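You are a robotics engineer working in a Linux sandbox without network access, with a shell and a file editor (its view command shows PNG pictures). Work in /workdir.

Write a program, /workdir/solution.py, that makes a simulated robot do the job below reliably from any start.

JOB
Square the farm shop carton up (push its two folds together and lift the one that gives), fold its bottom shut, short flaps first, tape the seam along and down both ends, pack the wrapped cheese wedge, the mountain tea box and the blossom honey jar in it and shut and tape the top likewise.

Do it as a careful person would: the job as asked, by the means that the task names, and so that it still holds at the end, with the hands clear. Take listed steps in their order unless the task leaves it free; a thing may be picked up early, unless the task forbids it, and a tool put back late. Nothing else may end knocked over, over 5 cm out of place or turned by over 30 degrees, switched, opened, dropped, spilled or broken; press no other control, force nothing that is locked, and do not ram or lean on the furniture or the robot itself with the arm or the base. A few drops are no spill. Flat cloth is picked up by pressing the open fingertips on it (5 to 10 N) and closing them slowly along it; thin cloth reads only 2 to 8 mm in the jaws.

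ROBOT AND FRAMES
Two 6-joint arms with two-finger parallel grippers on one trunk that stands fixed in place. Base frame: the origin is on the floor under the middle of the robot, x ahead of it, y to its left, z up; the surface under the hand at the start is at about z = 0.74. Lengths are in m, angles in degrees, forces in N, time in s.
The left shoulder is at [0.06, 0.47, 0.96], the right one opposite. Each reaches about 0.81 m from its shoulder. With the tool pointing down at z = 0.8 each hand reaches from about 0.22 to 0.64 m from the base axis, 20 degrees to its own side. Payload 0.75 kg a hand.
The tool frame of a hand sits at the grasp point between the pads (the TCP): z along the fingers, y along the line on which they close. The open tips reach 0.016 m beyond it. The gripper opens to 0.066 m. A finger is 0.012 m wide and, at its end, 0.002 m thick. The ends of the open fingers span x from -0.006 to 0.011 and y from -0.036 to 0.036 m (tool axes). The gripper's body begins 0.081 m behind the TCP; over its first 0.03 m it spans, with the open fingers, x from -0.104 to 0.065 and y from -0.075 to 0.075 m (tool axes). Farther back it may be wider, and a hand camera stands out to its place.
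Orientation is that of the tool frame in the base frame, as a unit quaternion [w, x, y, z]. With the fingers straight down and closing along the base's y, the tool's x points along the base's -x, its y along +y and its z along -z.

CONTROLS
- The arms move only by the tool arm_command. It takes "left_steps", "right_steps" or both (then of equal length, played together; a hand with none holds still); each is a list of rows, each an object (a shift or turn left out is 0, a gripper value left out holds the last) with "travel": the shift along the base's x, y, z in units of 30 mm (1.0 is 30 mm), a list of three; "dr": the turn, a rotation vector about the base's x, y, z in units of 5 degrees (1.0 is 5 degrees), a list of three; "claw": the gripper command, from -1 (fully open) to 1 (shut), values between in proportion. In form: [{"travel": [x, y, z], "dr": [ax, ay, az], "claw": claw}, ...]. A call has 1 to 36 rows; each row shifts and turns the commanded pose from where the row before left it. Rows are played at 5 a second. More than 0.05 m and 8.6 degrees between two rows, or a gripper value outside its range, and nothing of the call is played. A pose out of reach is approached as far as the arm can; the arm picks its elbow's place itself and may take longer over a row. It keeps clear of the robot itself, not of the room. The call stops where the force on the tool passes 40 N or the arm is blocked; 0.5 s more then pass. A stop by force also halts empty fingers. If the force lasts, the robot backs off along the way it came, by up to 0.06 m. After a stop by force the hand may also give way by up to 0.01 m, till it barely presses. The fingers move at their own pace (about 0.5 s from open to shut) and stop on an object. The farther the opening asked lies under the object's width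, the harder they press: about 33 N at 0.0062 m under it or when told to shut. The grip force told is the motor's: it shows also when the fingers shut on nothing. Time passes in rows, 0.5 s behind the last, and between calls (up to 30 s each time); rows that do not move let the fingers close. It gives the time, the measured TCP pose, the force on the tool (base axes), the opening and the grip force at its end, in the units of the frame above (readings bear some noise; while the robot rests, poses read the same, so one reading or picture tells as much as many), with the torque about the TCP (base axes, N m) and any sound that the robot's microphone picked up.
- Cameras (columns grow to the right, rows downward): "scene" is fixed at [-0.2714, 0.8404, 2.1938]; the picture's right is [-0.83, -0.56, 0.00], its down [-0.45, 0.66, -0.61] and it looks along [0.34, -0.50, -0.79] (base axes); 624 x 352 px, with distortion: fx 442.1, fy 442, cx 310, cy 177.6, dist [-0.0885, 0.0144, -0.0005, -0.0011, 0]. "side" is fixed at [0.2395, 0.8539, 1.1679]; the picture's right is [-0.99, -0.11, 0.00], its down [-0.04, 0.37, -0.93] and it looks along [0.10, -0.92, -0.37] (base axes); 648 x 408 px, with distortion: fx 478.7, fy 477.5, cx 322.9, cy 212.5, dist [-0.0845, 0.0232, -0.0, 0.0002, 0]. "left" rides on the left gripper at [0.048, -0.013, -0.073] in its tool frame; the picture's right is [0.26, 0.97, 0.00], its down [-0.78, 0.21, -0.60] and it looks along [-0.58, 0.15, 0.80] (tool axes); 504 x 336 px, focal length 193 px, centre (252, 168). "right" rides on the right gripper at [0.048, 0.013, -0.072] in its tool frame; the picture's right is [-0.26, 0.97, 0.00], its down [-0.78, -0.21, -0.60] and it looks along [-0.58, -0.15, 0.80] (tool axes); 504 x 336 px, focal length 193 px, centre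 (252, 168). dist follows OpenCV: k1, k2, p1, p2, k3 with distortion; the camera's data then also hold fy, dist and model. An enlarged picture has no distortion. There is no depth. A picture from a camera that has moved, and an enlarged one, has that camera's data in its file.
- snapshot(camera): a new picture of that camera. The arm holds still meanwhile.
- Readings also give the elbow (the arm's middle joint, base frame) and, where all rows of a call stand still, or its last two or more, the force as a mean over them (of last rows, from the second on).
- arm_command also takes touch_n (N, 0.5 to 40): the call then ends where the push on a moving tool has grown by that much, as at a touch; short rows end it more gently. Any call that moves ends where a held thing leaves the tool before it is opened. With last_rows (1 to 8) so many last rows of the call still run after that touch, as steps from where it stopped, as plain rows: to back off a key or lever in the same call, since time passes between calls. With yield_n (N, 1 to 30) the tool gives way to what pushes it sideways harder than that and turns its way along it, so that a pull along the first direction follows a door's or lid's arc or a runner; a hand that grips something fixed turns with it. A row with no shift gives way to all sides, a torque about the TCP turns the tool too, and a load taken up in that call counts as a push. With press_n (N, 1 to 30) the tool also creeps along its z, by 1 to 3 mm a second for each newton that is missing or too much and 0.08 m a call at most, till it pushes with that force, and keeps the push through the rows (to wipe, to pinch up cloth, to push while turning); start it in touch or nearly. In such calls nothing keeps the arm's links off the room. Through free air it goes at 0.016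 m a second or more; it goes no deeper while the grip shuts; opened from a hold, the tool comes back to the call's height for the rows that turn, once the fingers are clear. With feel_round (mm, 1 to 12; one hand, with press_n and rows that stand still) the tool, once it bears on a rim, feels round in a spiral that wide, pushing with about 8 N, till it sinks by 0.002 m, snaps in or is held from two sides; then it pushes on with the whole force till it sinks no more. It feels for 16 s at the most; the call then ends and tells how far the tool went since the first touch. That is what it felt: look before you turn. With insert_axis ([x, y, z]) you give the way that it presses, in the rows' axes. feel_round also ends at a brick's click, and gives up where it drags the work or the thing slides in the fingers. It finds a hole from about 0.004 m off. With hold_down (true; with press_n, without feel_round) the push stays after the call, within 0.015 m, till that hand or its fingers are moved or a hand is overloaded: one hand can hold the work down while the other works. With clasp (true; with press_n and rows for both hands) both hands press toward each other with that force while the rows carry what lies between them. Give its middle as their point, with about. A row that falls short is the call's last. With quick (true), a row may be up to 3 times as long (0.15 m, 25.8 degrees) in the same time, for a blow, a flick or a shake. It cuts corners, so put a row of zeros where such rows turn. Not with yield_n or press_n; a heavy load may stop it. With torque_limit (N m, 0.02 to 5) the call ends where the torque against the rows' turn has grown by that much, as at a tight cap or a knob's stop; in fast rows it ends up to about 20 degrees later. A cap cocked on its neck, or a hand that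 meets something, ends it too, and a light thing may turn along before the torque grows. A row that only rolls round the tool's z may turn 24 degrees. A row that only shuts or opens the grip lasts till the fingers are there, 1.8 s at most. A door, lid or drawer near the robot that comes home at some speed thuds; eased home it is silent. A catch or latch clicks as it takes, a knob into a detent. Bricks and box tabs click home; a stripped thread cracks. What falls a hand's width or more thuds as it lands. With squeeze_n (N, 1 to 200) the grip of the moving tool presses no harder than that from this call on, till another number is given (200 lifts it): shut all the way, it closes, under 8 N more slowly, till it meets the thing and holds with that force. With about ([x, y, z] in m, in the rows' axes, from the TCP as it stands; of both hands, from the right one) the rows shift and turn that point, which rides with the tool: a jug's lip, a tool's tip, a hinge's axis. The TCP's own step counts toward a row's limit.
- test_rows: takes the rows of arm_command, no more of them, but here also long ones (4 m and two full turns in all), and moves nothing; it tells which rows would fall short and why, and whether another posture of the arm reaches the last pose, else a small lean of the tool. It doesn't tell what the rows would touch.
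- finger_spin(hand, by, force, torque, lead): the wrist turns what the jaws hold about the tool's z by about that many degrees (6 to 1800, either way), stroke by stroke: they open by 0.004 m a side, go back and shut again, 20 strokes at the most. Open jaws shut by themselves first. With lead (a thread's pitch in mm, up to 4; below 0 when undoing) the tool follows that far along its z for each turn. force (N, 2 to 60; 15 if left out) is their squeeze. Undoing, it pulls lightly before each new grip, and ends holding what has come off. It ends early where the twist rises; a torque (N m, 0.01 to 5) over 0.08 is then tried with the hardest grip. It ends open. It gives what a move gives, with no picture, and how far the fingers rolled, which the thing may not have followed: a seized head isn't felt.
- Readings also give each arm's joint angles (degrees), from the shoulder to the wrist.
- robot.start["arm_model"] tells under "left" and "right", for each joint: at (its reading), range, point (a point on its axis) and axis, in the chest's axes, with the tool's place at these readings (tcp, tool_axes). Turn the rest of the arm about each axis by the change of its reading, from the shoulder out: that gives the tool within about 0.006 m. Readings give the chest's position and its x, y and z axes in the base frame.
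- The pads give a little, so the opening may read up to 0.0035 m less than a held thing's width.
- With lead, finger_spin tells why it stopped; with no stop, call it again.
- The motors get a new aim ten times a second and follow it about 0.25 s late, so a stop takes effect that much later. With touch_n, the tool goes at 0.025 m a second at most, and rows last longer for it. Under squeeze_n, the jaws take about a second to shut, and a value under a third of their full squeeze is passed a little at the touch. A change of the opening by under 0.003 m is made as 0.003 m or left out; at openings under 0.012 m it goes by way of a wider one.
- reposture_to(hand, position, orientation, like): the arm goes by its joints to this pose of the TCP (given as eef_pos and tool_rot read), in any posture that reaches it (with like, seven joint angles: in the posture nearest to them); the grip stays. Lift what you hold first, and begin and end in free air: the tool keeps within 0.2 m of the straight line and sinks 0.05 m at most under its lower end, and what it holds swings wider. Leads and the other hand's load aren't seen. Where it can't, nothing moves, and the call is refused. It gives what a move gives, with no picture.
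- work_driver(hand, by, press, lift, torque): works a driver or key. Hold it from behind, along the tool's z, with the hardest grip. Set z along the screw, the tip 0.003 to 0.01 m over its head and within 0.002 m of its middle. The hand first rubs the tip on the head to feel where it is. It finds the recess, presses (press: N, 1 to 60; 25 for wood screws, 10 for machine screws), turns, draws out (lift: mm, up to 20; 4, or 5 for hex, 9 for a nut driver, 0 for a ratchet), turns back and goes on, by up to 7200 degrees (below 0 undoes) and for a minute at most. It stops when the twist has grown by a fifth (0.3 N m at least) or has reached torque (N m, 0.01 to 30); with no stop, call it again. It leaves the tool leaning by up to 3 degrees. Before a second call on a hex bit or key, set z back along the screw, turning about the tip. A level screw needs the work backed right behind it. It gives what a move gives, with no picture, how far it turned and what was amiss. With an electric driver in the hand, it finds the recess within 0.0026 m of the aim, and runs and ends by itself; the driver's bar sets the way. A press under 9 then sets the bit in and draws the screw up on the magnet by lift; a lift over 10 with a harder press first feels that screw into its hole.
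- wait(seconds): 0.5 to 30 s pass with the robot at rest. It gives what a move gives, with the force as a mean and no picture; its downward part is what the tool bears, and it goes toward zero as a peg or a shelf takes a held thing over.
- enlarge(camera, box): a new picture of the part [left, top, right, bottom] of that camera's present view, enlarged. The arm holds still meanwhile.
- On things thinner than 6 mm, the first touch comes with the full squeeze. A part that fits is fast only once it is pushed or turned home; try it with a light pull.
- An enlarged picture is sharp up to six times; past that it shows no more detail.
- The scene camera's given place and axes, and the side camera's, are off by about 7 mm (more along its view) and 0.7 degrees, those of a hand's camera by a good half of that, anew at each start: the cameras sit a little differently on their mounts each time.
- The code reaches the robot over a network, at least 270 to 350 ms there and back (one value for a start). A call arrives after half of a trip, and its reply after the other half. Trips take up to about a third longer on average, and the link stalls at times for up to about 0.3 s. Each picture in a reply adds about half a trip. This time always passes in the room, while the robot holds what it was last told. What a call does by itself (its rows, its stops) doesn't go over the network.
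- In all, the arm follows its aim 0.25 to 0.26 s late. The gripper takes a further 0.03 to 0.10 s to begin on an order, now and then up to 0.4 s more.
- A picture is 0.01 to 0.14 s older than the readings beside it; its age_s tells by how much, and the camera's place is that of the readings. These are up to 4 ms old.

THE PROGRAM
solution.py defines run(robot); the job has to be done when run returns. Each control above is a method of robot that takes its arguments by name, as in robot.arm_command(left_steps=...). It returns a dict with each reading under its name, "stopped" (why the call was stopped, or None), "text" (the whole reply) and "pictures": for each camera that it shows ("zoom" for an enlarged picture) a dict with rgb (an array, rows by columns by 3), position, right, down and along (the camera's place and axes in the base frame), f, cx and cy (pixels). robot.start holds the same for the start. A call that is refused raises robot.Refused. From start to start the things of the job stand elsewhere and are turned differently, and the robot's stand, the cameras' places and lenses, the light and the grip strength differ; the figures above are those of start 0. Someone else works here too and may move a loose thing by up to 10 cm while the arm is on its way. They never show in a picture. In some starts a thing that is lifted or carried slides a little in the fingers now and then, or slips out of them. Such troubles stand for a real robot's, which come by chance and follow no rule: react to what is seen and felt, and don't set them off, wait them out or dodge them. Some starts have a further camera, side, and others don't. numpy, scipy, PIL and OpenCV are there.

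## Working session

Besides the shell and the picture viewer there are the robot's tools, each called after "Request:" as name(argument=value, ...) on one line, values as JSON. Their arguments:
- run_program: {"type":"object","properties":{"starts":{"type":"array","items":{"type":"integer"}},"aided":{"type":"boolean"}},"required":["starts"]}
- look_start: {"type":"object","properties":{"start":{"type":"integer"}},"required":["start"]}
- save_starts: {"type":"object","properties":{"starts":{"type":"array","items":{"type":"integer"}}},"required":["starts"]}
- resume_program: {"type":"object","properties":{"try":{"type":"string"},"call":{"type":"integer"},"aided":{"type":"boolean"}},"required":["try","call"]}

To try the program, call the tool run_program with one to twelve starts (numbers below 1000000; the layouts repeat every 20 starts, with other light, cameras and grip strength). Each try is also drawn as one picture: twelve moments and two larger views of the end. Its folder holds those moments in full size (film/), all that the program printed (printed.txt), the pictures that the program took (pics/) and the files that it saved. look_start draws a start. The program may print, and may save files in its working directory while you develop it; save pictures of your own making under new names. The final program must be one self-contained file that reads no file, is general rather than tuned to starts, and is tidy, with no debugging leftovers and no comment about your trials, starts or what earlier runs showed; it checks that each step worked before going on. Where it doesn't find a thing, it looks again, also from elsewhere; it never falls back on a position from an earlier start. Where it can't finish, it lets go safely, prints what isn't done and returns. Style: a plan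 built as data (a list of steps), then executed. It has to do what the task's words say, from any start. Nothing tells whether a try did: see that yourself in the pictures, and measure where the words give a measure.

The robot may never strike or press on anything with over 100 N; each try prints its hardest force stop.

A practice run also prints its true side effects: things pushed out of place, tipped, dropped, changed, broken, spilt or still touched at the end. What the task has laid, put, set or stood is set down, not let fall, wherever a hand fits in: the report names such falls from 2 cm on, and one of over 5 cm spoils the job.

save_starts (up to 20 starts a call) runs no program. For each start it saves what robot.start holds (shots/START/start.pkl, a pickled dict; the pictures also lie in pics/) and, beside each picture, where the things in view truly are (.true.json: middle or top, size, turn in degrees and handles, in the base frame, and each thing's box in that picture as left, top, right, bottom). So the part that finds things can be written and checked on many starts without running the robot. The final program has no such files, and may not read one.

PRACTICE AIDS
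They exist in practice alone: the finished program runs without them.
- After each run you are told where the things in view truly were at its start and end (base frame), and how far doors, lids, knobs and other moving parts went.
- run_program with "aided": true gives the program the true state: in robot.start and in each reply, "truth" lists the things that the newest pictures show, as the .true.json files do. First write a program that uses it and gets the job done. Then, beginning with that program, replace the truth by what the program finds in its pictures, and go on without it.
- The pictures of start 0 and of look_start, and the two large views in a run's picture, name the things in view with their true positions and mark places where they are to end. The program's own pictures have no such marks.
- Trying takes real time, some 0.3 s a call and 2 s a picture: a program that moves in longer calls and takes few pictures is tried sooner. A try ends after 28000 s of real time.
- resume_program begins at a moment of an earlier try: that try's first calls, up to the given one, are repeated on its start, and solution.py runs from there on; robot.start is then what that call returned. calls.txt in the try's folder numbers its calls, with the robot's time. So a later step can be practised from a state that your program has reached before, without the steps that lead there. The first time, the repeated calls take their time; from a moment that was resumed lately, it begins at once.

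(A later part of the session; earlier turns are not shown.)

```bash
cd /workdir; wc -l src/*.py; cat src/d5_tape.py
```

```text
  208 src/a_geom.py
  211 src/b_arms.py
  367 src/c_vision.py
  123 src/d1_find.py
  189 src/d2_goods.py
  173 src/d3_carton.py
  171 src/d4_flaps.py
  259 src/d5_tape.py
   80 src/e_plan.py
  133 src/z_dev.py
 1914 total


# ---------------------------------------------------------------------------------------------
# Steps: the tape gun
# ---------------------------------------------------------------------------------------------

DROOP = 44                      # the gun's head sinks by this much, till its tail bears on the hand
FLEX = 7                        # degrees by which it gives in the fingers, per N m
NOSE = 0.196                    # from the grip to where the head rests on the table
HEAD_WEIGHT = 3                 # as if it hung at the roller
WALL = END + ROLLER_RADIUS      # where the roller touches an end wall
FLAP_TOP = LONG_HINGE + BOARD / 2
LEAN = ((-90, 0, 90), (18, 13, 5))                  # of the gun, by the way that the card faces
LANE = ((-90, 0, 90), (0.002, 0.006, 0.002))        # likewise, the aim beside the seam
# Where the tape does not take: a shift across the seam, and a factor for the force.
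REMEDIES = ((-0.011, 1.15), (0.011, 1.15), (0, 1.3), (-0.023, 1.15), (0.023, 1.15), (-0.006, 1.45), (0.006, 1.45))
SWUNG_OUT = Pose(vec(0.37, -0.45, 1.1), rz(199) @ DOWN)     # between these the gun is swung round
SWUNG_IN = Pose(SWUNG_OUT.p, rz(90) @ DOWN)


def take_gun(job):
    """Lifts the gun's handle in a light grip while its head stays down, and then grips it hard."""
    rig, arm = job.rig, job.rig["right"]
    rig.travel({"right": PARK["right"]}, above=ALOFT)
    find(job, GUN)
    for _ in range(5):
        fitting = (grip for grip in grips(GUN, (0, -10)) if can_hold(job, "right", GUN, job.places[GUN], grip))
        job.gun_grip = next(fitting, None)
        if job.gun_grip is None:
            raise Failed("the tape gun is out of the right hand's reach")
        if pick_up(job, "right", GUN, job.gun_grip, 10, 0.9):
            break
    else:
        raise Failed("the tape gun could not be picked up")
    if job.gun_home is None:
        job.gun_home = job.held.taken_from
    arm.load = (0.15, np.zeros(3))
    rig.move(*({"right": pose} for pose in gun_lift(job, job.held.taken_from)[1:]), step=0.012, rest=2, free=0)
    rig.grip("right", 0)
    arm.load = (0.25, vec(0.04, 0, 0.05))
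    rig.travel({"right": SWUNG_OUT}, above=0.97, free=0)
    job.held.pose = Pose(X * 0.01, ry(-DROOP)) @ grips(GUN, [0])[0].inverted


def gun_lift(job, place):
    """The hand's way up from the gun lying at a place, leaving the gun's head where it is."""
    pose = table_frame(place) @ job.gun_grip.but(opening=None)
    return [pose + NOSE * (pose.R[:, 0] * (1 - cos(angle)) + Z * sin(angle)) for angle in np.linspace(0, DROOP + 8, 5)]


def return_gun(job):
    rig = job.rig
    rest, *lower, top = gun_lift(job, job.gun_home)
    for pose in (SWUNG_IN, SWUNG_OUT)[norm(turn_of(rig["right"].aim.R @ rest.R.T)) < 60:]:
        rig.travel({"right": pose}, free=0)
    rig.travel({"right": top}, above=0.97, free=0)
    rig.move(*({"right": pose} for pose in lower[::-1]), step=0.015, free=0)
    rig["right"].load, rig["right"].contact = (0.0, TIP), TIP
    rig.move({"right": rest + Z * 0.0015}, step=0.008, rest=2, free=0)
    let_go(job)
    rig.move({"right": hover(rest)}, rest=1)


def check_gun(job):
    """Looks whether the gun lies where it was, and sets it right if it does not."""
    for _ in range(3):
        find(job, GUN)
        off = job.places[GUN] - job.gun_home
        if norm(off[:2]) < 0.03 and abs(wrap(off[2])) < 15:
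            job.gun_home = None
            return
        take_gun(job)
        return_gun(job)
    raise Failed("the tape gun is not back in its place")


def gun_at(job, along, height, pitch, force=(0, 0, 0)):
    """The right hand's waypoint for the roller's middle at a place along the seam and a height over
    the flaps, the handle raised by pitch and the roller pressing with a force. The gun leans on the
    roller's right end, so that the load keeps its tail against the hand, but not so far that the
    wrist straightens."""
    facing = np.sign(along) * np.interp(height, (0, ROLLER_RADIUS), (90, 0))
    ahead, _, normal = ry(facing).T
    middle, push = vec(along, np.interp(facing, *LANE), FLAP_TOP + height) + job.nudge, job.carton.R @ force
    for lean in np.arange(np.interp(facing, *LEAN), 0, -1):
        roller = job.carton @ Pose(middle + normal * ROLLER_HALF * sin(lean), turn(lean * ahead) @ ry(pitch) @ rx(90))
        hand = roller @ (job.held.pose.inverted + -ROLLER)
        flex = turn(FLEX * np.cross(roller.p - hand.p, push + Z * HEAD_WEIGHT))
        hand = Pose(hand.p, flex @ hand.R, push=push)
        joints = true_joints("right", hand, job.rig["right"].errors)
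        if joints is None or joints[4] - job.rig["right"].errors[4] > 14:
            break
    return {"right": hand}


def roll(job, *stations, step=0.004):
    """Moves the gun; returns whether tape was heard to come off the roll."""
    job.rig.heard = ""
    job.rig.move(*(gun_at(job, *station) for station in stations), step=step, swing=2, rest=2, free=0)
    return "rip" in job.rig.heard


def on_seam(along, press=10):
    return along, ROLLER_RADIUS, np.interp(along, (-0.11, 0.04), (35, 46)), Z * -press


def on_far_seam(along, press=10):
    """The handle stands steeply here, to clear the left hand."""
    return along, ROLLER_RADIUS, 72, Z * -press


def pressing(station, share):
    return *station[:3], station[3] * share


def lifted(station):
    along, height, pitch, force = station
    return along - 0.012 * np.sign(force[0]), height - 0.012 * np.sign(force[2]), pitch


def lay(job, stations, landed=False, due=2):
    """Rolls the tape on through some stations; it is due to be heard by one of them. Where it falls
    silent or tears, the roller goes back to where it was last heard and tries again, harder or a
    little to one side."""
    remedies, aside, share = iter(REMEDIES), job.nudge[1], 1
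    at = heard = 0
    while at < len(stations):
        if not landed:
            roll(job, lifted(stations[at]), step=0.008)
        rips = roll(job, *[pressing(stations[at], 0)] * (not landed), pressing(stations[at], share))
        torn = landed and "snap" in job.rig.heard
        if rips and not torn:
            heard, due = at, at + 2
        landed = at < due and not torn
        if landed:
            at += 1
            continue
        roll(job, lifted(stations[at]), step=0.008)
        shift, share = next(remedies, (None, None))
        if shift is None:
            raise Failed("the tape would not stick")
        job.nudge[1], at = aside + shift, heard


def feel_for_far_edge(job):
    """Presses the roller down a little farther in each time, till it no longer slips off the edge."""
    for along in np.arange(0.102, 0.05, -0.007):
        station = on_far_seam(along, 11)
        roll(job, lifted(station), step=0.008)
        roll(job, pressing(station, 0), station)
        if job.rig["right"].lag[2] > -0.014:
            return along
        roll(job, lifted(station), step=0.008)
    raise Failed("the roller would not stay on the seam")


def feel_for_near_edge(job):
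    """Rolls on till the roller drops over the edge, which shows where the near wall is."""
    arm, level = job.rig["right"], -np.inf
    for along in np.arange(-0.094, -0.16, -0.007):
        roll(job, on_seam(along, 9))
        level = max(level, arm.lag[2])
        if arm.lag[2] < level - 0.0035:
            job.nudge[0] = along + END
            return
    raise Failed("the roller did not come to the end of the seam")


def feel_for_near_wall(job, station):
    """Presses the roller on a little lower each time, till it no longer rides up onto the top."""
    for _ in range(9):
        roll(job, lifted(station), step=0.008)
        roll(job, pressing(station, 0), station)
        if job.rig["right"].lag @ job.carton.R[:, 0] < 0.01:
            return
        job.nudge[2] -= 0.004
    raise Failed("the roller would not stay on the near wall")


def cut_tape(job, last):
    """Tips the gun over its roller till the blade meets the wall and the tape is heard to snap."""
    roll(job, pressing(last, 0.3))
    job.nudge[2] = 0
    for height, pitch in itertools.product((-0.048, -0.038), (45, 51, 57, 63)):
        roll(job, (-WALL, height, pitch, X * (3 if pitch < 50 else 4)))
        if job.rig.heard.rfind("snap") > job.rig.heard.rfind("rip"):
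            return
    raise Failed("the tape was not cut")


def tape_far_end(job):
    rig, job.nudge = job.rig, np.zeros(3)
    rig.travel({"right": SWUNG_IN}, free=0)
    rig.travel(gun_at(job, WALL + 0.02, 0.03, 70), free=0)
    measure_held(job)
    rig["right"].contact = job.held.pose.place(ROLLER)
    rig.move(gun_at(job, WALL + 0.015, -0.048, 76), step=0.012, rest=2)
    lay(job, [(WALL, height, 76, X * -force) for height, force in ((-0.05, 7.5), (-0.032, 8.2), (-0.014, 8.2))],
        due=0)
    roll(job, (WALL, -0.005, 76), (WALL, 2 * ROLLER_RADIUS, 74))
    edge = feel_for_far_edge(job)
    lay(job, [on_far_seam(along) for along in np.linspace(edge, 0.02, 5)], landed=True)


def tape_near_end(job):
    """The left hand makes way while the roller holds the flaps, and then steadies the far end."""
    rig = job.rig
    pitches = (15, 15, 15) if job.carton.p[2] > UPRIGHT else (24, 31, 37)      # to clear the platform
    left = rig["left"].aim.but(push=np.zeros(3))
    rig.move({"left": left.back(0.025)}, {"left": left + job.carton.R @ vec(-0.01, 0.15, 0.05)}, step=0.015, free=0)
    roll(job, *((0.025, 0.03, pitch) for pitch in range(72, 45, -5)), step=0.008)
    lay(job, [on_seam(along) for along in np.linspace(0.035, -0.085, 8)], due=3)
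    hold = job.carton @ tips_at((0.08, 0.012, FLAP_TOP), leaning(-70, 35, -160), opening=0.03)
    rig.travel({"left": hold + job.carton.R @ vec(0, 0.12, 0.07)}, free=0)
    rig.move({"left": hold + Z * 0.05}, {"left": hold + Z * 0.01}, rest=2)
    rig.move({"left": hold.but(push=Z * -14)}, step=0.003, rest=2, free=0)
    feel_for_near_edge(job)
    wall = [(-WALL, height, pitch, X * 7) for height, pitch in zip((-0.022, -0.039, -0.056), pitches)]
    feel_for_near_wall(job, wall[0])
    lay(job, wall, landed=True)
    cut_tape(job, wall[-1])
    rig.move(gun_at(job, -WALL - 0.025, -0.03, 50), gun_at(job, -WALL - 0.025, 0.06, 50), step=0.01, free=0)
    rig.move({"left": hold + Z * 0.06}, step=0.015, free=0)
    rig.travel({"left": PARK["left"]}, above=ALOFT)


def bare_spots(job, side, spots, normal):
    """How many of some spots on a face of the carton are seen to have no tape on them, looking
    just like the card on either side."""
    rig, middle = job.rig, job.carton.place(spots.mean(0))
    clear = job.carton.p[2] + FLAP_TOP + 0.04

    def facing(pose):
        sight = pose.place(rig[side].camera.p) - middle
        return sight @ job.carton.R @ normal / norm(sight)

    poses = viewpoints(rig[side], middle, (0.22, 0.28), clear, (25, 35, 45), 0.1, 0.61)
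    best = max(map(facing, poses), default=0)
    if best < 0.2:
        return 0
    rig.travel({side: nearest(side, [pose for pose in poses if facing(pose) > best - 0.08])}, above=clear)
    view = rig.look(side)
    rig.travel({side: PARK[side]}, above=clear)
    pixels = view.project(job.carton.place(spots + vec(0.011, -0.011, 0.045, -0.045)[:, None, None] * Y))
    tones = np.array([sample(view.saturation, pixels), np.log(sample(view.value, pixels) + 1)])
    in_sight = sample(view.past_fingers.astype(float), pixels).min(0) > 0.9
    return int((in_sight & (np.linalg.norm(tones[:, :2] - tones[:, 2:], axis=0).min(0) < 0.07)).sum())


def check_tape(job):
    measure_carton(job, (90, 90, 90, 90))
    job.rig.travel(PARK, above=ALOFT)
    down = FLAP_TOP - vec(0.012, 0.027, 0.042)
    faces = [("seam", "left", block(np.linspace(-0.1, 0.1, 12), [0], [FLAP_TOP]), Z),
             ("near end", "left", block([-END], [0], down), -X),
             ("far end", "right", block([END], [0], down), X)]
    for name, side, spots, normal in faces:
        if bare_spots(job, side, spots, normal):
            raise Failed(f"the tape has a gap at the {name}")
```

```bash
cd /workdir; cat src/e_plan.py; cat src/b_arms.py
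```

```text
# ---------------------------------------------------------------------------------------------
# The plan
# ---------------------------------------------------------------------------------------------

@dataclass
class Step:
    name: str
    action: callable
    back: int = 0               # after a failure, the work is taken up so many steps earlier


def shutting(end, fold_long_flaps):
    return [Step(f"fold the {end}'s long flaps", fold_long_flaps),
            Step("take the tape gun", take_gun, back=1),
            Step(f"tape the {end}'s far end", tape_far_end, back=2),
            Step(f"tape the {end}'s seam and near end", tape_near_end, back=3),
            Step("put the tape gun back", return_gun, back=-1),
            Step("check the tape gun's place", check_gun),
            Step(f"check the {end}'s tape", check_tape, back=6)]


PLAN = [
    Step("find the flat carton and calibrate the arms", calibrate_arms),
    Step("set the goods aside", make_room),
    Step("slide the flat carton between the arms", centre_carton),
    Step("square the carton up", square_carton),
    Step("stand it bottom up", stand_bottom_up),
    Step("fold the bottom's short flaps", fold_bottom_short_flaps),
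    Step("turn the seam toward the robot", turn_to_work_place),
    *shutting("bottom", fold_bottom_long_flaps),
    Step("turn the carton upright", turn_upright),
    Step("spread the top's long flaps", spread_long_flaps),
    Step("pack the cheese wedge", partial(pack, thing=CHEESE, along=0.062, roll=20)),
    Step("pack the tea box", partial(pack, thing=TEA, along=-0.062, roll=-20)),
    Step("pack the honey jar", partial(pack, thing=JAR, along=0, roll=0)),
    Step("fold the top's short flaps", fold_top_short_flaps),
    *shutting("top", fold_top_long_flaps)]
TRIES = 3                       # of any one step


def make_safe(job):
    """Lifts the hands clear, and puts back what one of them still holds."""
    rig, held = job.rig, job.held
    if held and rig[held.side].opening < held.thing.grip_width / 2:
        let_go(job)
    rig.move({side: raised(side, arm.aim.but(opening=None, push=np.zeros(3)) + Z * 0.1, 0.95)
              for side, arm in rig.arms.items()}, step=0.012, free=0)
    if job.held:
        rig.travel({side: PARK[side] for side in SIDES if side != held.side}, above=ALOFT)
        if held.thing is GUN:
            return_gun(job)
        else:
            set_down(job, held.taken_from, 0.95)
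    rig.travel(PARK, above=ALOFT)


def run(robot):
    job, number, failures = Job(robot), 0, [0] * len(PLAN)
    while number < len(PLAN):
        step = PLAN[number]
        try:
            step.action(job)
            number += 1
            continue
        except Failed as failure:
            print(f"Could not {step.name}: {failure}.")
        failures[number] += 1
        for _ in range(TRIES):
            try:
                make_safe(job)
                break
            except Failed as failure:
                print(f"Could not clear the hands: {failure}.")
        if job.held or failures[number] == TRIES:
            print("Not done: " + "; ".join(step.name for step in PLAN[number:]) + ".")
            return
        number -= step.back
    print("The carton is packed and taped.")
# ---------------------------------------------------------------------------------------------
# Moving the arms
# ---------------------------------------------------------------------------------------------

JOINT_PLAY = vec(0.16, 0.56, 0.48, 0.19, 0.24, 0.18)    # degrees by which a joint trails its order
JOINT_SAG = vec(0, 0.09, 0.07, 0.5, 0.4, 1.0)           # degrees per N m of the arm's own weight
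JOINT_GIVE = vec(0.45, 0.2, 0.2, 0.6, 0.55, 0.8)        # degrees per N m of a load or a push
ROWS_PER_CALL = 36

# An arm's errors: its joints' offsets, its base's tilt and shift, its camera's turn and shift.
OFFSETS, BASE_TILT, BASE_SHIFT = slice(0, 6), slice(6, 8), slice(8, 11)
CAMERA_TURN, CAMERA_SHIFT = slice(11, 14), slice(14, 17)
ERROR_SPREAD = np.r_[2, 0.5, 0.5, 3, 3, 3, [0.25] * 2, [0.003] * 3, [0.35] * 3, [0.003] * 3]


def true_pose(side, joints, errors):
    tool, tilt = forward(side, joints + errors[OFFSETS]), turn([*errors[BASE_TILT], 0])
    return Pose(SHOULDER[side] + errors[BASE_SHIFT] + tilt @ (tool.p - SHOULDER[side]), tilt @ tool.R)


def true_joints(side, pose, errors):
    back = turn([*errors[BASE_TILT], 0]).T
    return inverse(side, Pose(SHOULDER[side] + back @ (pose.p - SHOULDER[side] - errors[BASE_SHIFT]),
                              back @ pose.R))


def joint_torques(side, q, forces):
    """The torque on each joint from (point, force, number of joints that carry it) entries."""
    _, points, axes = chain(side, q)
    torques = np.zeros(6)
    for point, force, carried_by in forces:
        torques[:carried_by] += (axes * np.cross(point - points, force)).sum(1)[:carried_by]
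    return torques


def own_weight(side, q):
    pose, (shoulder, _, elbow, wrist, _, _), _ = chain(side, q)
    masses = [(0.3 * shoulder + 0.7 * elbow, 0.8, 2), (0.65 * elbow + 0.35 * wrist, 0.32, 3),
              (0.2 * elbow + 0.8 * wrist, 0.41, 4), (pose.place([0, 0, -0.16]), 0.12, 5),
              (pose.place([-0.02, 0, -0.09]), 0.6, 6)]
    return joint_torques(side, q, [(at, -9.81 * mass * Z, n) for at, mass, n in masses])


class Arm:
    """One arm: turns true poses into orders, allowing for its joints' offsets, play and give."""

    def __init__(self, side, start):
        self.side = side
        self.errors = np.zeros_like(ERROR_SPREAD)
        self.load = (0.0, TIP)          # mass in the hand, and where it acts
        self.contact = TIP              # where pushes act
        self.take_reading(start)
        self.restart()
        self.order = forward(side, self.joints - JOINT_SAG * own_weight(side, self.joints))
        self.camera = mounting(self, start["pictures"][side])

    def take_reading(self, reply):
        side = self.side
        w, x, y, z = reply[side + "_tool_rot"]
        self.read = Pose(vec(*reply[side + "_eef_pos"]), Rotation.from_quat([x, y, z, w]).as_matrix())
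        self.joints = np.delete(vec(*reply[side + "_joint angles"]), 2) * JOINT_SIGN[side]
        self.opening = reply[side + "_grip_width"]

    def restart(self):
        """After a stop the robot takes the pose that it has reached as its order."""
        self.order, self.aim = self.read, self.pose
        self.drag, self.trim = np.zeros(6), np.zeros(6)

    @property
    def pose(self):
        return true_pose(self.side, self.joints, self.errors)

    @property
    def lag(self):
        """How far the tool is from where it was sent."""
        return self.pose.p - self.aim.p

    def correct(self, share):
        error = np.r_[self.lag, turn_of(self.pose.R @ self.aim.R.T)]
        if norm(error[:3]) < 0.04:
            self.trim -= share * error

    def row_to(self, target):
        """The row that takes the tool to a nearby true pose."""
        side = self.side
        before, q = true_joints(side, self.aim, self.errors), true_joints(side, target, self.errors)
        if q is None:
            raise Failed(f"a pose is out of the {side} arm's reach")
        if before is not None:
            self.drag = np.clip(self.drag + wrap(q - before) / 0.3, -1, 1)
        mass, middle = self.load
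        effort = joint_torques(side, q, [(target.place(self.contact), target.push, 6),
                                         (target.place(middle), 9.81 * mass * Z, 6)])
        wanted = forward(side, q - self.errors[OFFSETS] + JOINT_PLAY * self.drag
                         - JOINT_SAG * own_weight(side, q) + JOINT_GIVE * effort)
        shift = wanted.p + self.trim[:3] - self.order.p
        spin = turn_of(turn(self.trim[3:]) @ wanted.R @ self.order.R.T)
        shift *= min(1, 0.049 / (norm(shift) + 1e-9))
        spin *= min(1, 8.5 / (norm(spin) + 1e-9))
        self.order, self.aim = Pose(self.order.p + shift, turn(spin) @ self.order.R), target
        row = {"travel": (shift / 0.03).tolist(), "dr": (spin / 5).tolist()}
        if target.opening is not None:
            row["claw"] = claw(target.opening)
        return row


def mounting(arm, picture):
    """The pose of a hand's camera in its tool frame."""
    tool = forward(arm.side, arm.joints)
    axes = Rotation.from_matrix(np.array([picture[key] for key in ("right", "down", "along")]).T)
    return Pose(tool.R.T @ (picture["position"] - tool.p), tool.R.T @ axes.as_matrix())


def claw(opening):
    return float(np.clip(1 - 2 * opening / WIDE, -1, 1))


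def between(a, b, share):
    return Pose(a.p + (b.p - a.p) * share, turn(turn_of(b.R @ a.R.T) * share) @ a.R, b.opening,
                a.push + (b.push - a.push) * share)


class Rig:
    """Both arms and the robot's controls."""

    def __init__(self, robot):
        self.robot = robot
        self.arms = {side: Arm(side, robot.start) for side in SIDES}
        self.heard = ""

    def __getitem__(self, side):
        return self.arms[side]

    def send(self, control, **arguments):
        """Calls a control; returns whether it ran to its end."""
        try:
            reply = getattr(self.robot, control)(**arguments)
        except self.robot.Refused as refusal:
            raise Failed(f"the robot refused a call: {refusal}")
        for arm in self.arms.values():
            arm.take_reading(reply)
        self.heard += reply["text"].partition("heard")[2].partition("\n")[0]
        return not reply["stopped"] and "out of reach" not in reply["text"]

    def move(self, *ways, step=0.03, swing=7, rest=0, free=0.5, must=True):
        """Moves in straight lines through waypoints, each a dict of poses by side.

        step and swing limit each row, and rest adds rows that stand still. free is the share of
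        the remaining error that later moves make up for: 0 where a hand touches something.
        Returns whether the move ran to its end; with must, a stop is a failure.
        """
        last = {side: self[side].aim for way in ways for side in way}
        rows = []
        for way in ways:
            count = max(1, *(int(np.ceil(max(norm(pose.p - last[side].p) / step,
                                             norm(turn_of(pose.R @ last[side].R.T)) / swing) - 1e-6))
                             for side, pose in way.items()))
            rows += [{side: between(last[side], way.get(side, last[side]), k / count) for side in last}
                     for k in range(1, count + 1)]
            last.update(way)
        if any(true_joints(side, pose, self[side].errors) is None for row in rows for side, pose in row.items()):
            raise Failed("a move leads out of the arms' reach")
        rows += [last] * rest
        for first in range(0, len(rows), ROWS_PER_CALL):
            steps = {side + "_steps": [self[side].row_to(row[side])
                                       for row in rows[first:first + ROWS_PER_CALL]] for side in last}
            if not self.send("arm_command", **steps):
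                for side in last:
                    self[side].restart()
                if must:
                    raise Failed("an arm was stopped on its way")
                return False
        for side in last:
            self[side].correct(free)
        return True

    def travel(self, targets, above=0.0, free=0.5):
        """Swings by the joints to far poses, with the hands no lower than at either end of the way.

        Each hand first rises to the height `above`, and comes down from there at the end.
        """
        starts = {side: self[side].aim for side in targets}
        high = [{side: raised(side, pose, above) for side, pose in end.items()} for end in (starts, targets)]
        ends = {side: [inverse(side, end[side]) for end in high] for side in targets}
        if any(q is None for pair in ends.values() for q in pair):
            raise Failed("a pose is out of the arms' reach")
        count = int(max(np.abs(b - a).max() for a, b in ends.values()) / 5) + 1
        ways = [{side: pose.but(opening=None, push=np.zeros(3)) for side, pose in high[0].items()}]
        for k in range(1, count + 1):
            ways.append({})
            for side, (a, b) in ends.items():
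                pose = forward(side, a + (b - a) * k / count)
                floor = min(lowest(end[side]) for end in high)
                ways[-1][side] = raised(side, pose.but(opening=targets[side].opening), floor)
        ways += [{side: between(high[1][side], pose, k / 10) for side, pose in targets.items()}
                 for k in range(1, 10) if any(high[1][side].p[2] > pose.p[2] + 0.1 for side, pose in targets.items())]
        self.move(*ways, targets, step=0.03, swing=8, rest=2, free=free)

    def grip(self, side, opening, squeeze=200):
        """Sets the opening, waits for the fingers and returns the opening that they reached."""
        rows = [{"claw": claw(opening)}] + [{}] * (2 if opening else 6)
        self.send("arm_command", **{side + "_steps": rows}, squeeze_n=squeeze)
        return self[side].opening

    def wait(self, seconds):
        self.send("wait", seconds=seconds)

    def look(self, side):
        return View(self[side], self.robot.snapshot(camera=side)["pictures"][side])
```

```bash
cd /workdir; cat src/d3_carton.py; cat src/d4_flaps.py
```

```text
# ---------------------------------------------------------------------------------------------
# Steps: squaring the carton and turning it
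# ---------------------------------------------------------------------------------------------

SQUARING_PLACE = vec(0.378, -0.08, 0)
FOLD = (LENGTH + WIDTH) / 2             # from the flat carton's middle to its folds
END, FLANK = 0.113, 0.078               # from the squared carton's middle to its walls' outer faces
WORK_PLACE, WORK_YAW = vec(0.36, -0.015, 0), -18


def measure_lying(job, *guesses):
    return fit_carton(watch(job.rig), lying_carton, guesses, (0.03, 0.03, 10, 15))


def centre_carton(job):
    """Slides the flat carton between the arms with the fingertips on its top."""
    rig = job.rig

    def pins(place, lift):
        return {side: table_frame(place) @ tips_at((0.02, along, 0.011 + lift),
                                                   rz(-place[2]) @ leaning(-55 * SIDES[side], 18, -20 * SIDES[side]),
                                                   opening=0) for side, along in holds.items()}

    depth = 0.002
    for _ in range(7):
        place = job.places[FLAT_CARTON]
        if norm((place - SQUARING_PLACE)[:2]) < 0.012 and abs(place[2]) < 4:
            return
        holds = {"left": 0.12, "right": -0.1}
        if not reachable("left", pins(place, 0)["left"], pins(place, 0.05)["left"]):
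            holds = {"right": 0.12}
        rig.travel({**PARK, **pins(place, 0.05)}, above=CARRYING)
        rig.move(pins(place, 0.012), rest=2)
        path = [place + (SQUARING_PLACE - place) * (min(2 * share, 1), share, share) for share in np.linspace(0, 1, 7)]
        pressed = [{side: pose.but(push=Z * -4) for side, pose in pins(stop, -depth).items()} for stop in path]
        if not rig.move(*pressed, step=0.008, rest=2, free=0, must=False):
            depth -= 0.006
        rig.move({side: rig[side].aim.but(push=np.zeros(3)) + Z * 0.05 for side in holds}, step=0.015, free=0)
        job.places[FLAT_CARTON] = measure_lying(job, np.r_[place, FLAT], np.r_[SQUARING_PLACE, FLAT])[:3]
        if norm((job.places[FLAT_CARTON] - place)[:2]) < 0.006:
            depth += 0.003
    raise Failed("the flat carton could not be brought between the arms")


def square_carton(job):
    """Pushes the folds together and lifts the right one, which gives. The walls are bent well past
    square, since they spring back."""
    rig = job.rig
    x, y, yaw, corner = *job.places[FLAT_CARTON], FLAT

    def stop(out, height, lean=24):
        return frame @ tips_at((0, LENGTH + out, height), leaning(-90, lean, 90), vec(0.008, 0, 0.016), opening=WIDE)

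    def lifter(y, height):
        return frame @ tips_at((0, y, height), leaning(90, 12, 0), vec(0.0025, -WIDE / 2, 0.016), opening=WIDE)

    def arc(angle, out=0.0):
        lead = np.interp(angle, (10, 30, 60, 90, 104), (0.028, 0.008, 0.004, -0.003, -0.006))
        drop = np.interp(angle, (10, 45, 104), (0, 0.012, 0.006))
        return lifter(lead - (WIDTH + out) * cos(angle), 0.003 - drop + (WIDTH + out) * sin(angle))

    def presser(angle, lift, press=4, opening=0.03):
        """The fingertips on the upper wall, since the rear one would wedge in the closing fold."""
        lean = np.interp(angle, (106, 130), (-6, 10))
        point = (0, WIDE - opening / 2 - WIDTH * cos(angle),
                 2 * BOARD + WIDTH * sin(angle) + abs(sin(lean)) * opening / 2 + lift)
        return {"right": frame @ tips_at(point, leaning(90, lean, 0), opening=opening, push=Z * -press)}

    def both(angle):
        return {"left": stop(0.006, np.interp(angle, (20, 60), (0.0005, 0.007)), np.interp(angle, (20, 80), (24, 38))),
                "right": arc(angle)}

    for attempt in range(4):
        frame = table_frame((x, y, yaw)) @ Pose(Y * (WIDTH * cos(corner) - LENGTH) / 2, np.eye(3))
        if corner < 15:
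            rig.travel({"left": stop(0.006, 0.06), "right": lifter(-WIDTH - 0.015, 0.06)}, above=CARRYING)
            rig.move({"left": stop(0.006, 0.02), "right": lifter(-WIDTH - 0.01, 0.02)}, rest=2)
            rig.move({"left": stop(0.006, 0.01), "right": lifter(-WIDTH - 0.01, 0.008)}, step=0.005, rest=2)
            rig.move({"left": stop(0.006, 0.0005)}, step=0.005, free=0)
            push = 0.04 + 0.005 * attempt
            rig.move({"right": lifter(push - WIDTH, 0.008)}, step=0.006, rest=1, free=0)
            rig.move({"right": lifter(push - WIDTH, 0.03)}, step=0.005, rest=1, free=0)
            corner = 10
        else:
            rig.travel({"left": stop(0.05, 0.1), "right": arc(corner, 0.04) + frame.R @ Y * -0.02}, above=0.95)
            rig.move({"left": stop(0.015, 0.008), "right": arc(corner) + frame.R @ Y * -0.02}, step=0.015, rest=2)
            frame = table_frame(SQUARING_PLACE + Y * (WIDTH - LENGTH) / 2)
            rig.move({"left": stop(0.006, 0.008), "right": arc(corner) + Y * -0.01}, step=0.008, free=0)
        rig.move(*(both(angle) for angle in np.r_[corner + 10:100:10, 104]), step=0.01, free=0)
        rig.move(*(presser(104, -0.004, opening=opening) for opening in np.linspace(WIDE, 0.03, 7)), swing=3, free=0)
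        rig.move({"left": stop(0.02, 0.015, 38), **presser(106, -0.004)}, {"left": stop(0.14, 0.08)}, free=0)
        rig.move(*(presser(angle, -0.004) for angle in (115, 125, 137)), step=0.008, rest=8, free=0)
        rig.move(*(presser(angle, lift, 0) for angle, lift in ((125, 0.002), (110, 0.006), (95, 0.015), (90, 0.05))),
                 step=0.008, free=0)
        x, y, yaw, corner = measure_lying(job, *(
            np.r_[frame.place(Y * (LENGTH - WIDTH * cos(angle)) / 2)[:2], yaw, angle] for angle in (FLAT, 60, 90)))
        if corner > 80:
            del job.places[FLAT_CARTON]
            job.carton = Pose(lying_frame(x, y, yaw, corner).p, rz(yaw + 90))
            return
    raise Failed("the carton would not open out")


def clasp(middle, yaw, half, roll, tilt=0, offset=(0, 0, 0), twist=0):
    """Both hands' poses with their open fingertips on two opposite walls, half apart from the
    middle and rolled about the line between them. twist rolls the right hand further."""
    frame = Pose(middle, rz(yaw) @ ry(-roll))
    spot = TIP - X * 0.0055 * np.clip(tilt / 6, -1, 1)
    return {side: frame @ tips_at(offset + s * half * Y, ry(twist * (s < 0)) @ np.array([Z, -s * X, -s * Y]).T @ ry(tilt),
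                                  spot, opening=WIDE) for side, s in SIDES.items()}


def stand_bottom_up(job):
    """Clasps the lying carton by its short walls and stands it on its top flaps."""
    rig, middle, yaw = job.rig, job.carton.p, heading(job.carton.R[:, 0]) - 90
    goal, tight = vec(0.39, -0.05, BOTTOM_UP), END - 0.009

    def hands(middle, yaw, half, roll):
        return clasp(middle, yaw, half, roll, offset=(0.016, 0, 0.02))

    rig.travel(hands(middle + Z * 0.07, yaw, END + 0.06, 90), above=0.88)
    rig.move(hands(middle, yaw, END + 0.05, 90), hands(middle, yaw, END + 0.012, 90), rest=2)
    rig.move(hands(middle, yaw, END + 0.005, 90), step=0.005, rest=1)
    rig.move(hands(middle, yaw, tight, 90), step=0.004, rest=2, free=0)
    rig.move(hands(middle + Z * 0.03, yaw, tight, 90),
             *(hands(goal + Z * 0.0435, 0, tight, roll) for roll in range(90, -1, -10)), step=0.015, swing=6, free=0)
    rig.move(hands(goal, 0, tight, 0), hands(goal, 0, END + 0.01, 0), step=0.005, rest=1, free=0)
    rig.move(hands(goal + Z * 0.03, 0, END + 0.07, 0), step=0.015)
    job.carton = Pose(goal, rz(90))
    measure_carton(job, (0, 0, 0, 0))
    if abs(job.corner - 90) > 12:
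        raise Failed("the carton does not stand square")


def turn_to_work_place(job):
    """Pinches the near long flap and turns the carton till its seam points away from the robot."""
    rig = job.rig
    pinch = Pose(vec(0, FLANK - BOARD / 2, LONG_HINGE + 0.02), rz(180) @ DOWN, 0.04)
    start, goal = np.r_[job.carton.p[:2], heading(job.carton.R[:, 0])], WORK_PLACE + Z * (WORK_YAW + 180)
    path = [table_frame(start + (goal - start) * share) @ (pinch + Z * (BOTTOM_UP - TABLE))
            for share in np.linspace(0, 1, 9)]
    rig.travel({"right": path[0] + Z * 0.09}, above=ALOFT)
    rig.move({"right": path[0]}, step=0.02, rest=2)
    if rig.grip("right", 0, 15) > 0.008:
        raise Failed("the carton's flap is not between the fingers")
    rig.move(*({"right": pose.but(opening=None)} for pose in path[1:]), swing=5, rest=2, free=0)
    rig.grip("right", 0.03)
    rig.move({"right": raised("right", path[-1].but(opening=None), ALOFT)}, step=0.02)
    job.carton = Pose(WORK_PLACE + Z * BOTTOM_UP, rz(WORK_YAW))
    measure_carton(job, (0, 95, 0, 95))


def turn_upright(job):
    """Clasps the carton by its long walls and turns it over onto its taped bottom."""
    rig, middle, yaw = job.rig, job.carton.p, heading(job.carton.R[:, 0])
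    air, goal, tight = vec(0.37, -0.05, 0.93), WORK_PLACE + Z * (UPRIGHT + 0.002), FLANK - 0.009

    def hands(*how):
        return clasp(*how, twist=15)

    rig.travel(hands(middle + Z * 0.06, yaw, FLANK + 0.05, 0, -20), above=0.9)
    rig.move(hands(middle, yaw, FLANK + 0.03, 0, -15), hands(middle, yaw, FLANK + 0.01, 0, -15), rest=2)
    rig.move(hands(middle, yaw, FLANK + 0.004, 0, -15), step=0.005, rest=1)
    rig.move(hands(middle, yaw, tight, 0, -15), step=0.004, rest=2, free=0)
    rig.move(hands(middle + Z * 0.03, yaw, tight, 0, -10), *(hands(air, 0, tight, roll, 0) for roll in range(0, 181, 10)),
             hands(goal + Z * 0.06, WORK_YAW, tight, 180, 15), hands(goal + Z * 0.02, WORK_YAW, tight, 180, 15),
             step=0.015, swing=5, free=0)
    rig.move(hands(goal, WORK_YAW, tight, 180, 15), hands(goal, WORK_YAW, FLANK + 0.012, 180, 15), step=0.005, free=0)
    rig.move(hands(goal + Z * 0.03, WORK_YAW, 0.12, 180, 20), hands(goal + Z * 0.16, WORK_YAW, 0.13, 160, 10), step=0.02)
    job.carton = Pose(WORK_PLACE + Z * UPRIGHT, rz(WORK_YAW))
    measure_carton(job, (0, 0, 0, 0))


# ---------------------------------------------------------------------------------------------
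# Steps: the flaps, and packing
# ---------------------------------------------------------------------------------------------

# The fingertips' way over a short flap: inward from its wall, up from its hinge, and their lean.
# The flaps spring back by over a third, so they are pushed far down into the carton.
BOTTOM_TUCK = [(-0.04, 0.08, 30), (-0.012, 0.06, 30), (0.012, 0.058, 30), (0.03, 0.052, 30), (0.05, 0.025, 25),
               (0.052, 0.003, 20), (0.043, -0.024, 15), (0.03, -0.038, 8), (0.02, -0.04, 0), (0.014, -0.04, -6)]
TOP_TUCK = [(-0.025, 0.11, 30), (-0.018, 0.06, 28), (0.01, 0.058, 25), (0.03, 0.052, 22), (0.05, 0.025, 18),
            (0.052, 0.003, 14), (0.046, -0.018, 10), (0.04, -0.03, 8), (0.032, -0.036, 6), (0.028, -0.039, 6)]

# A long flap's angle, and for each hand the distance from the hinge, the lean across the seam,
# the place along the seam and the lean along it.
CLOSING = vec((-60, 0.06, 35, 0, 0, 0.06, 45, 0, 0),
              (25, 0.064, 35, 0, 0, 0.064, 35, 0, 0),
              (60, 0.058, 35, 0, 0, 0.055, 38, 0, 0),
              (75, 0.056, 33, -0.02, 10, 0.05, 40, 0.02, 0),
              (90, 0.055, 25, -0.045, 20, 0.05, 40, 0.045, 0))
STRADDLE = 0.04                 # the left hand's opening, with a fingertip on either long flap


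def fold_short_flaps(job, way, ends, hand):
    """Folds both short flaps at once, so that their pushes cancel, and lets the creases set."""
    def hands(inward, up, lean):
        return {side: job.carton @ tips_at((end * (END - inward), 0, SHORT_HINGE + up), hand(end, lean), opening=0)
                for side, end in ends.items()}

    rig = job.rig
    rig.travel(hands(*way[0]), above=job.carton.p[2] + LONG_HINGE + FLAP + 0.015)
    rig.move(hands(*way[1]), rest=2)
    rig.move(*(hands(*stop) for stop in way[2:]), step=0.006, rest=2, free=0)
    rig.wait(15)
    depth = max(rig[side].pose.place(TIP)[2] for side in SIDES) - job.carton.p[2] - SHORT_HINGE
    rig.move(*(hands(*stop) for stop in way[-2:4:-1]), hands(0.045, 0.04, way[4][2]), hands(0.02, 0.1, 28),
             step=0.012, free=0)
    if depth > -0.012:
        raise Failed("the short flaps would not go down")


def fold_bottom_short_flaps(job):
    fold_short_flaps(job, BOTTOM_TUCK, {"left": 1, "right": -1}, lambda end, lean: leaning(90 + 90 * end, lean, -90))
    measure_carton(job, (0, 95, 0, 95))


def fold_top_short_flaps(job):
    fold_short_flaps(job, TOP_TUCK, {"left": -1, "right": 1}, lambda end, lean: leaning(90 * end, lean, 90 - 90 * end))
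    measure_carton(job, (job.flaps[0], 80, job.flaps[2], 80))


def by_long_flap(side, angle, radius, face=1):
    """Where fingertips touch a long flap's outer face, or its inner one, in the carton's frame."""
    return vec(0, SIDES[side] * (FLANK - BOARD / 2 - radius * sin(angle) + face * 0.005 * cos(angle)),
               LONG_HINGE + radius * cos(angle) + face * 0.003 * sin(angle))


def closing(job, side, angle, aside=0.0):
    """The pose in which a hand has pushed its long flap to an angle, at least so far along the seam."""
    columns = CLOSING.T[1:5] if side == "left" else CLOSING.T[5:]
    radius, lean, along, slant = (np.interp(angle, CLOSING[:, 0], column) for column in columns)
    point = by_long_flap(side, angle, radius) - X * SIDES[side] * max(abs(along), aside)
    if side == "left":
        return job.carton @ tips_at(point, rx(-lean) @ leaning(0, slant, 180 + max(50 - angle, 0) * 0.3),
                                    TIP - Y * STRADDLE / 2, opening=STRADDLE)
    return job.carton @ tips_at(point, leaning(90, lean, 90), opening=0)


def take_over_flaps(job):
    """The left hand sets a fingertip on each long flap, which frees the right hand."""
    def straddle(lean, along, slant, press):
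        return job.carton @ tips_at((along, STRADDLE / 2, LONG_HINGE), rx(-lean) @ leaning(0, slant, 180),
                                    TIP - Y * STRADDLE / 2, push=Z * -press)

    rig, right = job.rig, closing(job, "right", 90, 0.06)
    rig.move({"left": straddle(12, -0.06, 25, 2), "right": right}, {"left": straddle(0, -0.07, 30, 8)},
             step=0.006, swing=4, rest=2, free=0)
    rig.move({"right": right + Z * 0.02}, {"right": right.back(0.09) + Z * 0.03}, step=0.02)
    if rig["left"].lag[2] > 0.014:
        raise Failed("the long flaps would not shut")
    measure_carton(job, (90, 90, 90, 90), ["right"])


def fold_bottom_long_flaps(job):
    rig = job.rig
    start = {side: closing(job, side, min(job.flaps[1 + s], 0) - 14) for side, s in SIDES.items()}
    rig.travel({side: pose.back(0.05) for side, pose in start.items()}, above=ALOFT)
    rig.move(start, step=0.015, rest=2)
    rig.move(*({side: closing(job, side, angle) for side in SIDES} for angle in (10, 25, 45, 60, 75, 90)),
             step=0.006, swing=4, rest=1, free=0)
    take_over_flaps(job)


def fold_top_long_flaps(job):
    """The goods keep the top's short flaps from taking a full set, so the left hand holds them
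    down till the right long flap covers them; then it folds its own."""
    def holder(height, lean):
        return job.carton @ tips_at((0, 0.035, LONG_HINGE + height), leaning(-90, lean, 90), opening=WIDE)

    def sweep(side, first, last, aside=0.0):
        angles = np.linspace(first, last, int(abs(last - first) / 15) + 2)
        rig.move(*({side: closing(job, side, angle, aside)} for angle in angles), step=0.006, swing=4, rest=1, free=0)

    rig = job.rig
    start = {side: job.flaps[1 + s] - 17 for side, s in SIDES.items()}
    rig.travel({"left": holder(0.09, 12), "right": closing(job, "right", start["right"]).back(0.06)}, above=0.93)
    rig.move({"left": holder(0.03, 8), "right": closing(job, "right", start["right"])}, step=0.015, rest=2)
    rig.move({"left": holder(-0.033, 8)}, step=0.006, rest=1, free=0)
    sweep("right", start["right"], 56)
    rig.move({"left": holder(0.02, 10)}, {"left": holder(0.1, 20) + job.carton.R @ Y * 0.03}, step=0.012, free=0)
    rig.travel({"left": closing(job, "left", start["left"], 0.04).back(0.06)}, above=0.93)
    sweep("right", 56, 90)
    rig.move({"left": closing(job, "left", start["left"], 0.04)}, step=0.015, rest=2)
    sweep("left", start["left"], 90, 0.04)
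    take_over_flaps(job)


def spread_long_flaps(job):
    """Bends the top's long flaps outward, to let a hand into the carton."""
    def hands(angle, radius):
        return {side: job.carton @ tips_at(by_long_flap(side, angle, radius, -1), leaning(-90 * s, 15, 90 * s),
                                           opening=WIDE) for side, s in SIDES.items()}

    rig = job.rig
    for _ in range(2):
        inside = max(job.flaps[0], job.flaps[2], 0)
        rig.travel(hands(inside + 5, 0.11), above=0.94)
        rig.move(hands(inside + 10, 0.1), hands(inside + 15, 0.06), rest=2)
        rig.move(*(hands(angle, 0.055) for angle in (-10, -30, -50, -65, -75)), step=0.006, rest=4, free=0)
        rig.move(*(hands(angle, 0.055) for angle in (-50, -30, -5)), hands(-5, 0.12), step=0.012, free=0)
        measure_carton(job, (-33, 0, -33, 0))
        if max(job.flaps[0], job.flaps[2]) < -15:
            return
    raise Failed("the top's long flaps would not stay spread")


def pack(job, thing, along, roll):
    """Sets one of the goods down across the carton. Near its ends the hand rolls to clear the flaps."""
    rig = job.rig
    if thing not in job.places:
        find(job, thing)
    for _ in range(5):
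        grip = packing_grip(job, thing, job.places[thing])
        if grip is None:
            raise Failed(f"the {thing.name} is out of the left hand's reach")
        if lift_good(job, "left", thing, grip, 0.95):
            break
    else:
        raise Failed(f"the {thing.name} could not be picked up")
    rig.move({"left": raised("left", rig["left"].aim, 0.96)})
    floor = vec(along, -0.003, BOARD * 2 - LONG_HINGE)
    across = rz(-90 - heading(-grip.R[:, 0]))
    lowered = Pose(floor + Z * thing.room[1] * abs(sin(roll)), ry(-roll) @ across)

    def hand(height):
        way = vec(-along * np.clip(height * 2.7, 0, 0.42), 0, height)
        return job.carton @ (lowered + way) @ in_hand.inverted

    in_hand = job.held.pose
    rig.travel({"left": hand(0.18)}, above=0.95)
    measure_held(job)
    in_hand = job.held.pose
    if norm(turn_of(in_hand.R @ grip.R)) > 15:
        raise Failed(f"the {thing.name} has turned in the fingers")
    rig.move({"left": hand(0.08)}, {"left": hand(0.02)}, step=0.012, rest=1)
    rig.move({"left": hand(0)}, step=0.005, rest=2, free=0)
    let_go(job)
    rig.move({"left": hand(0.015).back(0.02)}, {"left": hand(0.08)}, {"left": hand(0.18)}, step=0.015, free=0)
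    views = [rig.look("left"), *measure_carton(job)]
    if max(overlap([view], thing.posed(job.carton @ Pose(floor, across))) for view in views) < -0.4:
        raise Failed(f"the {thing.name} is not in the carton")
```

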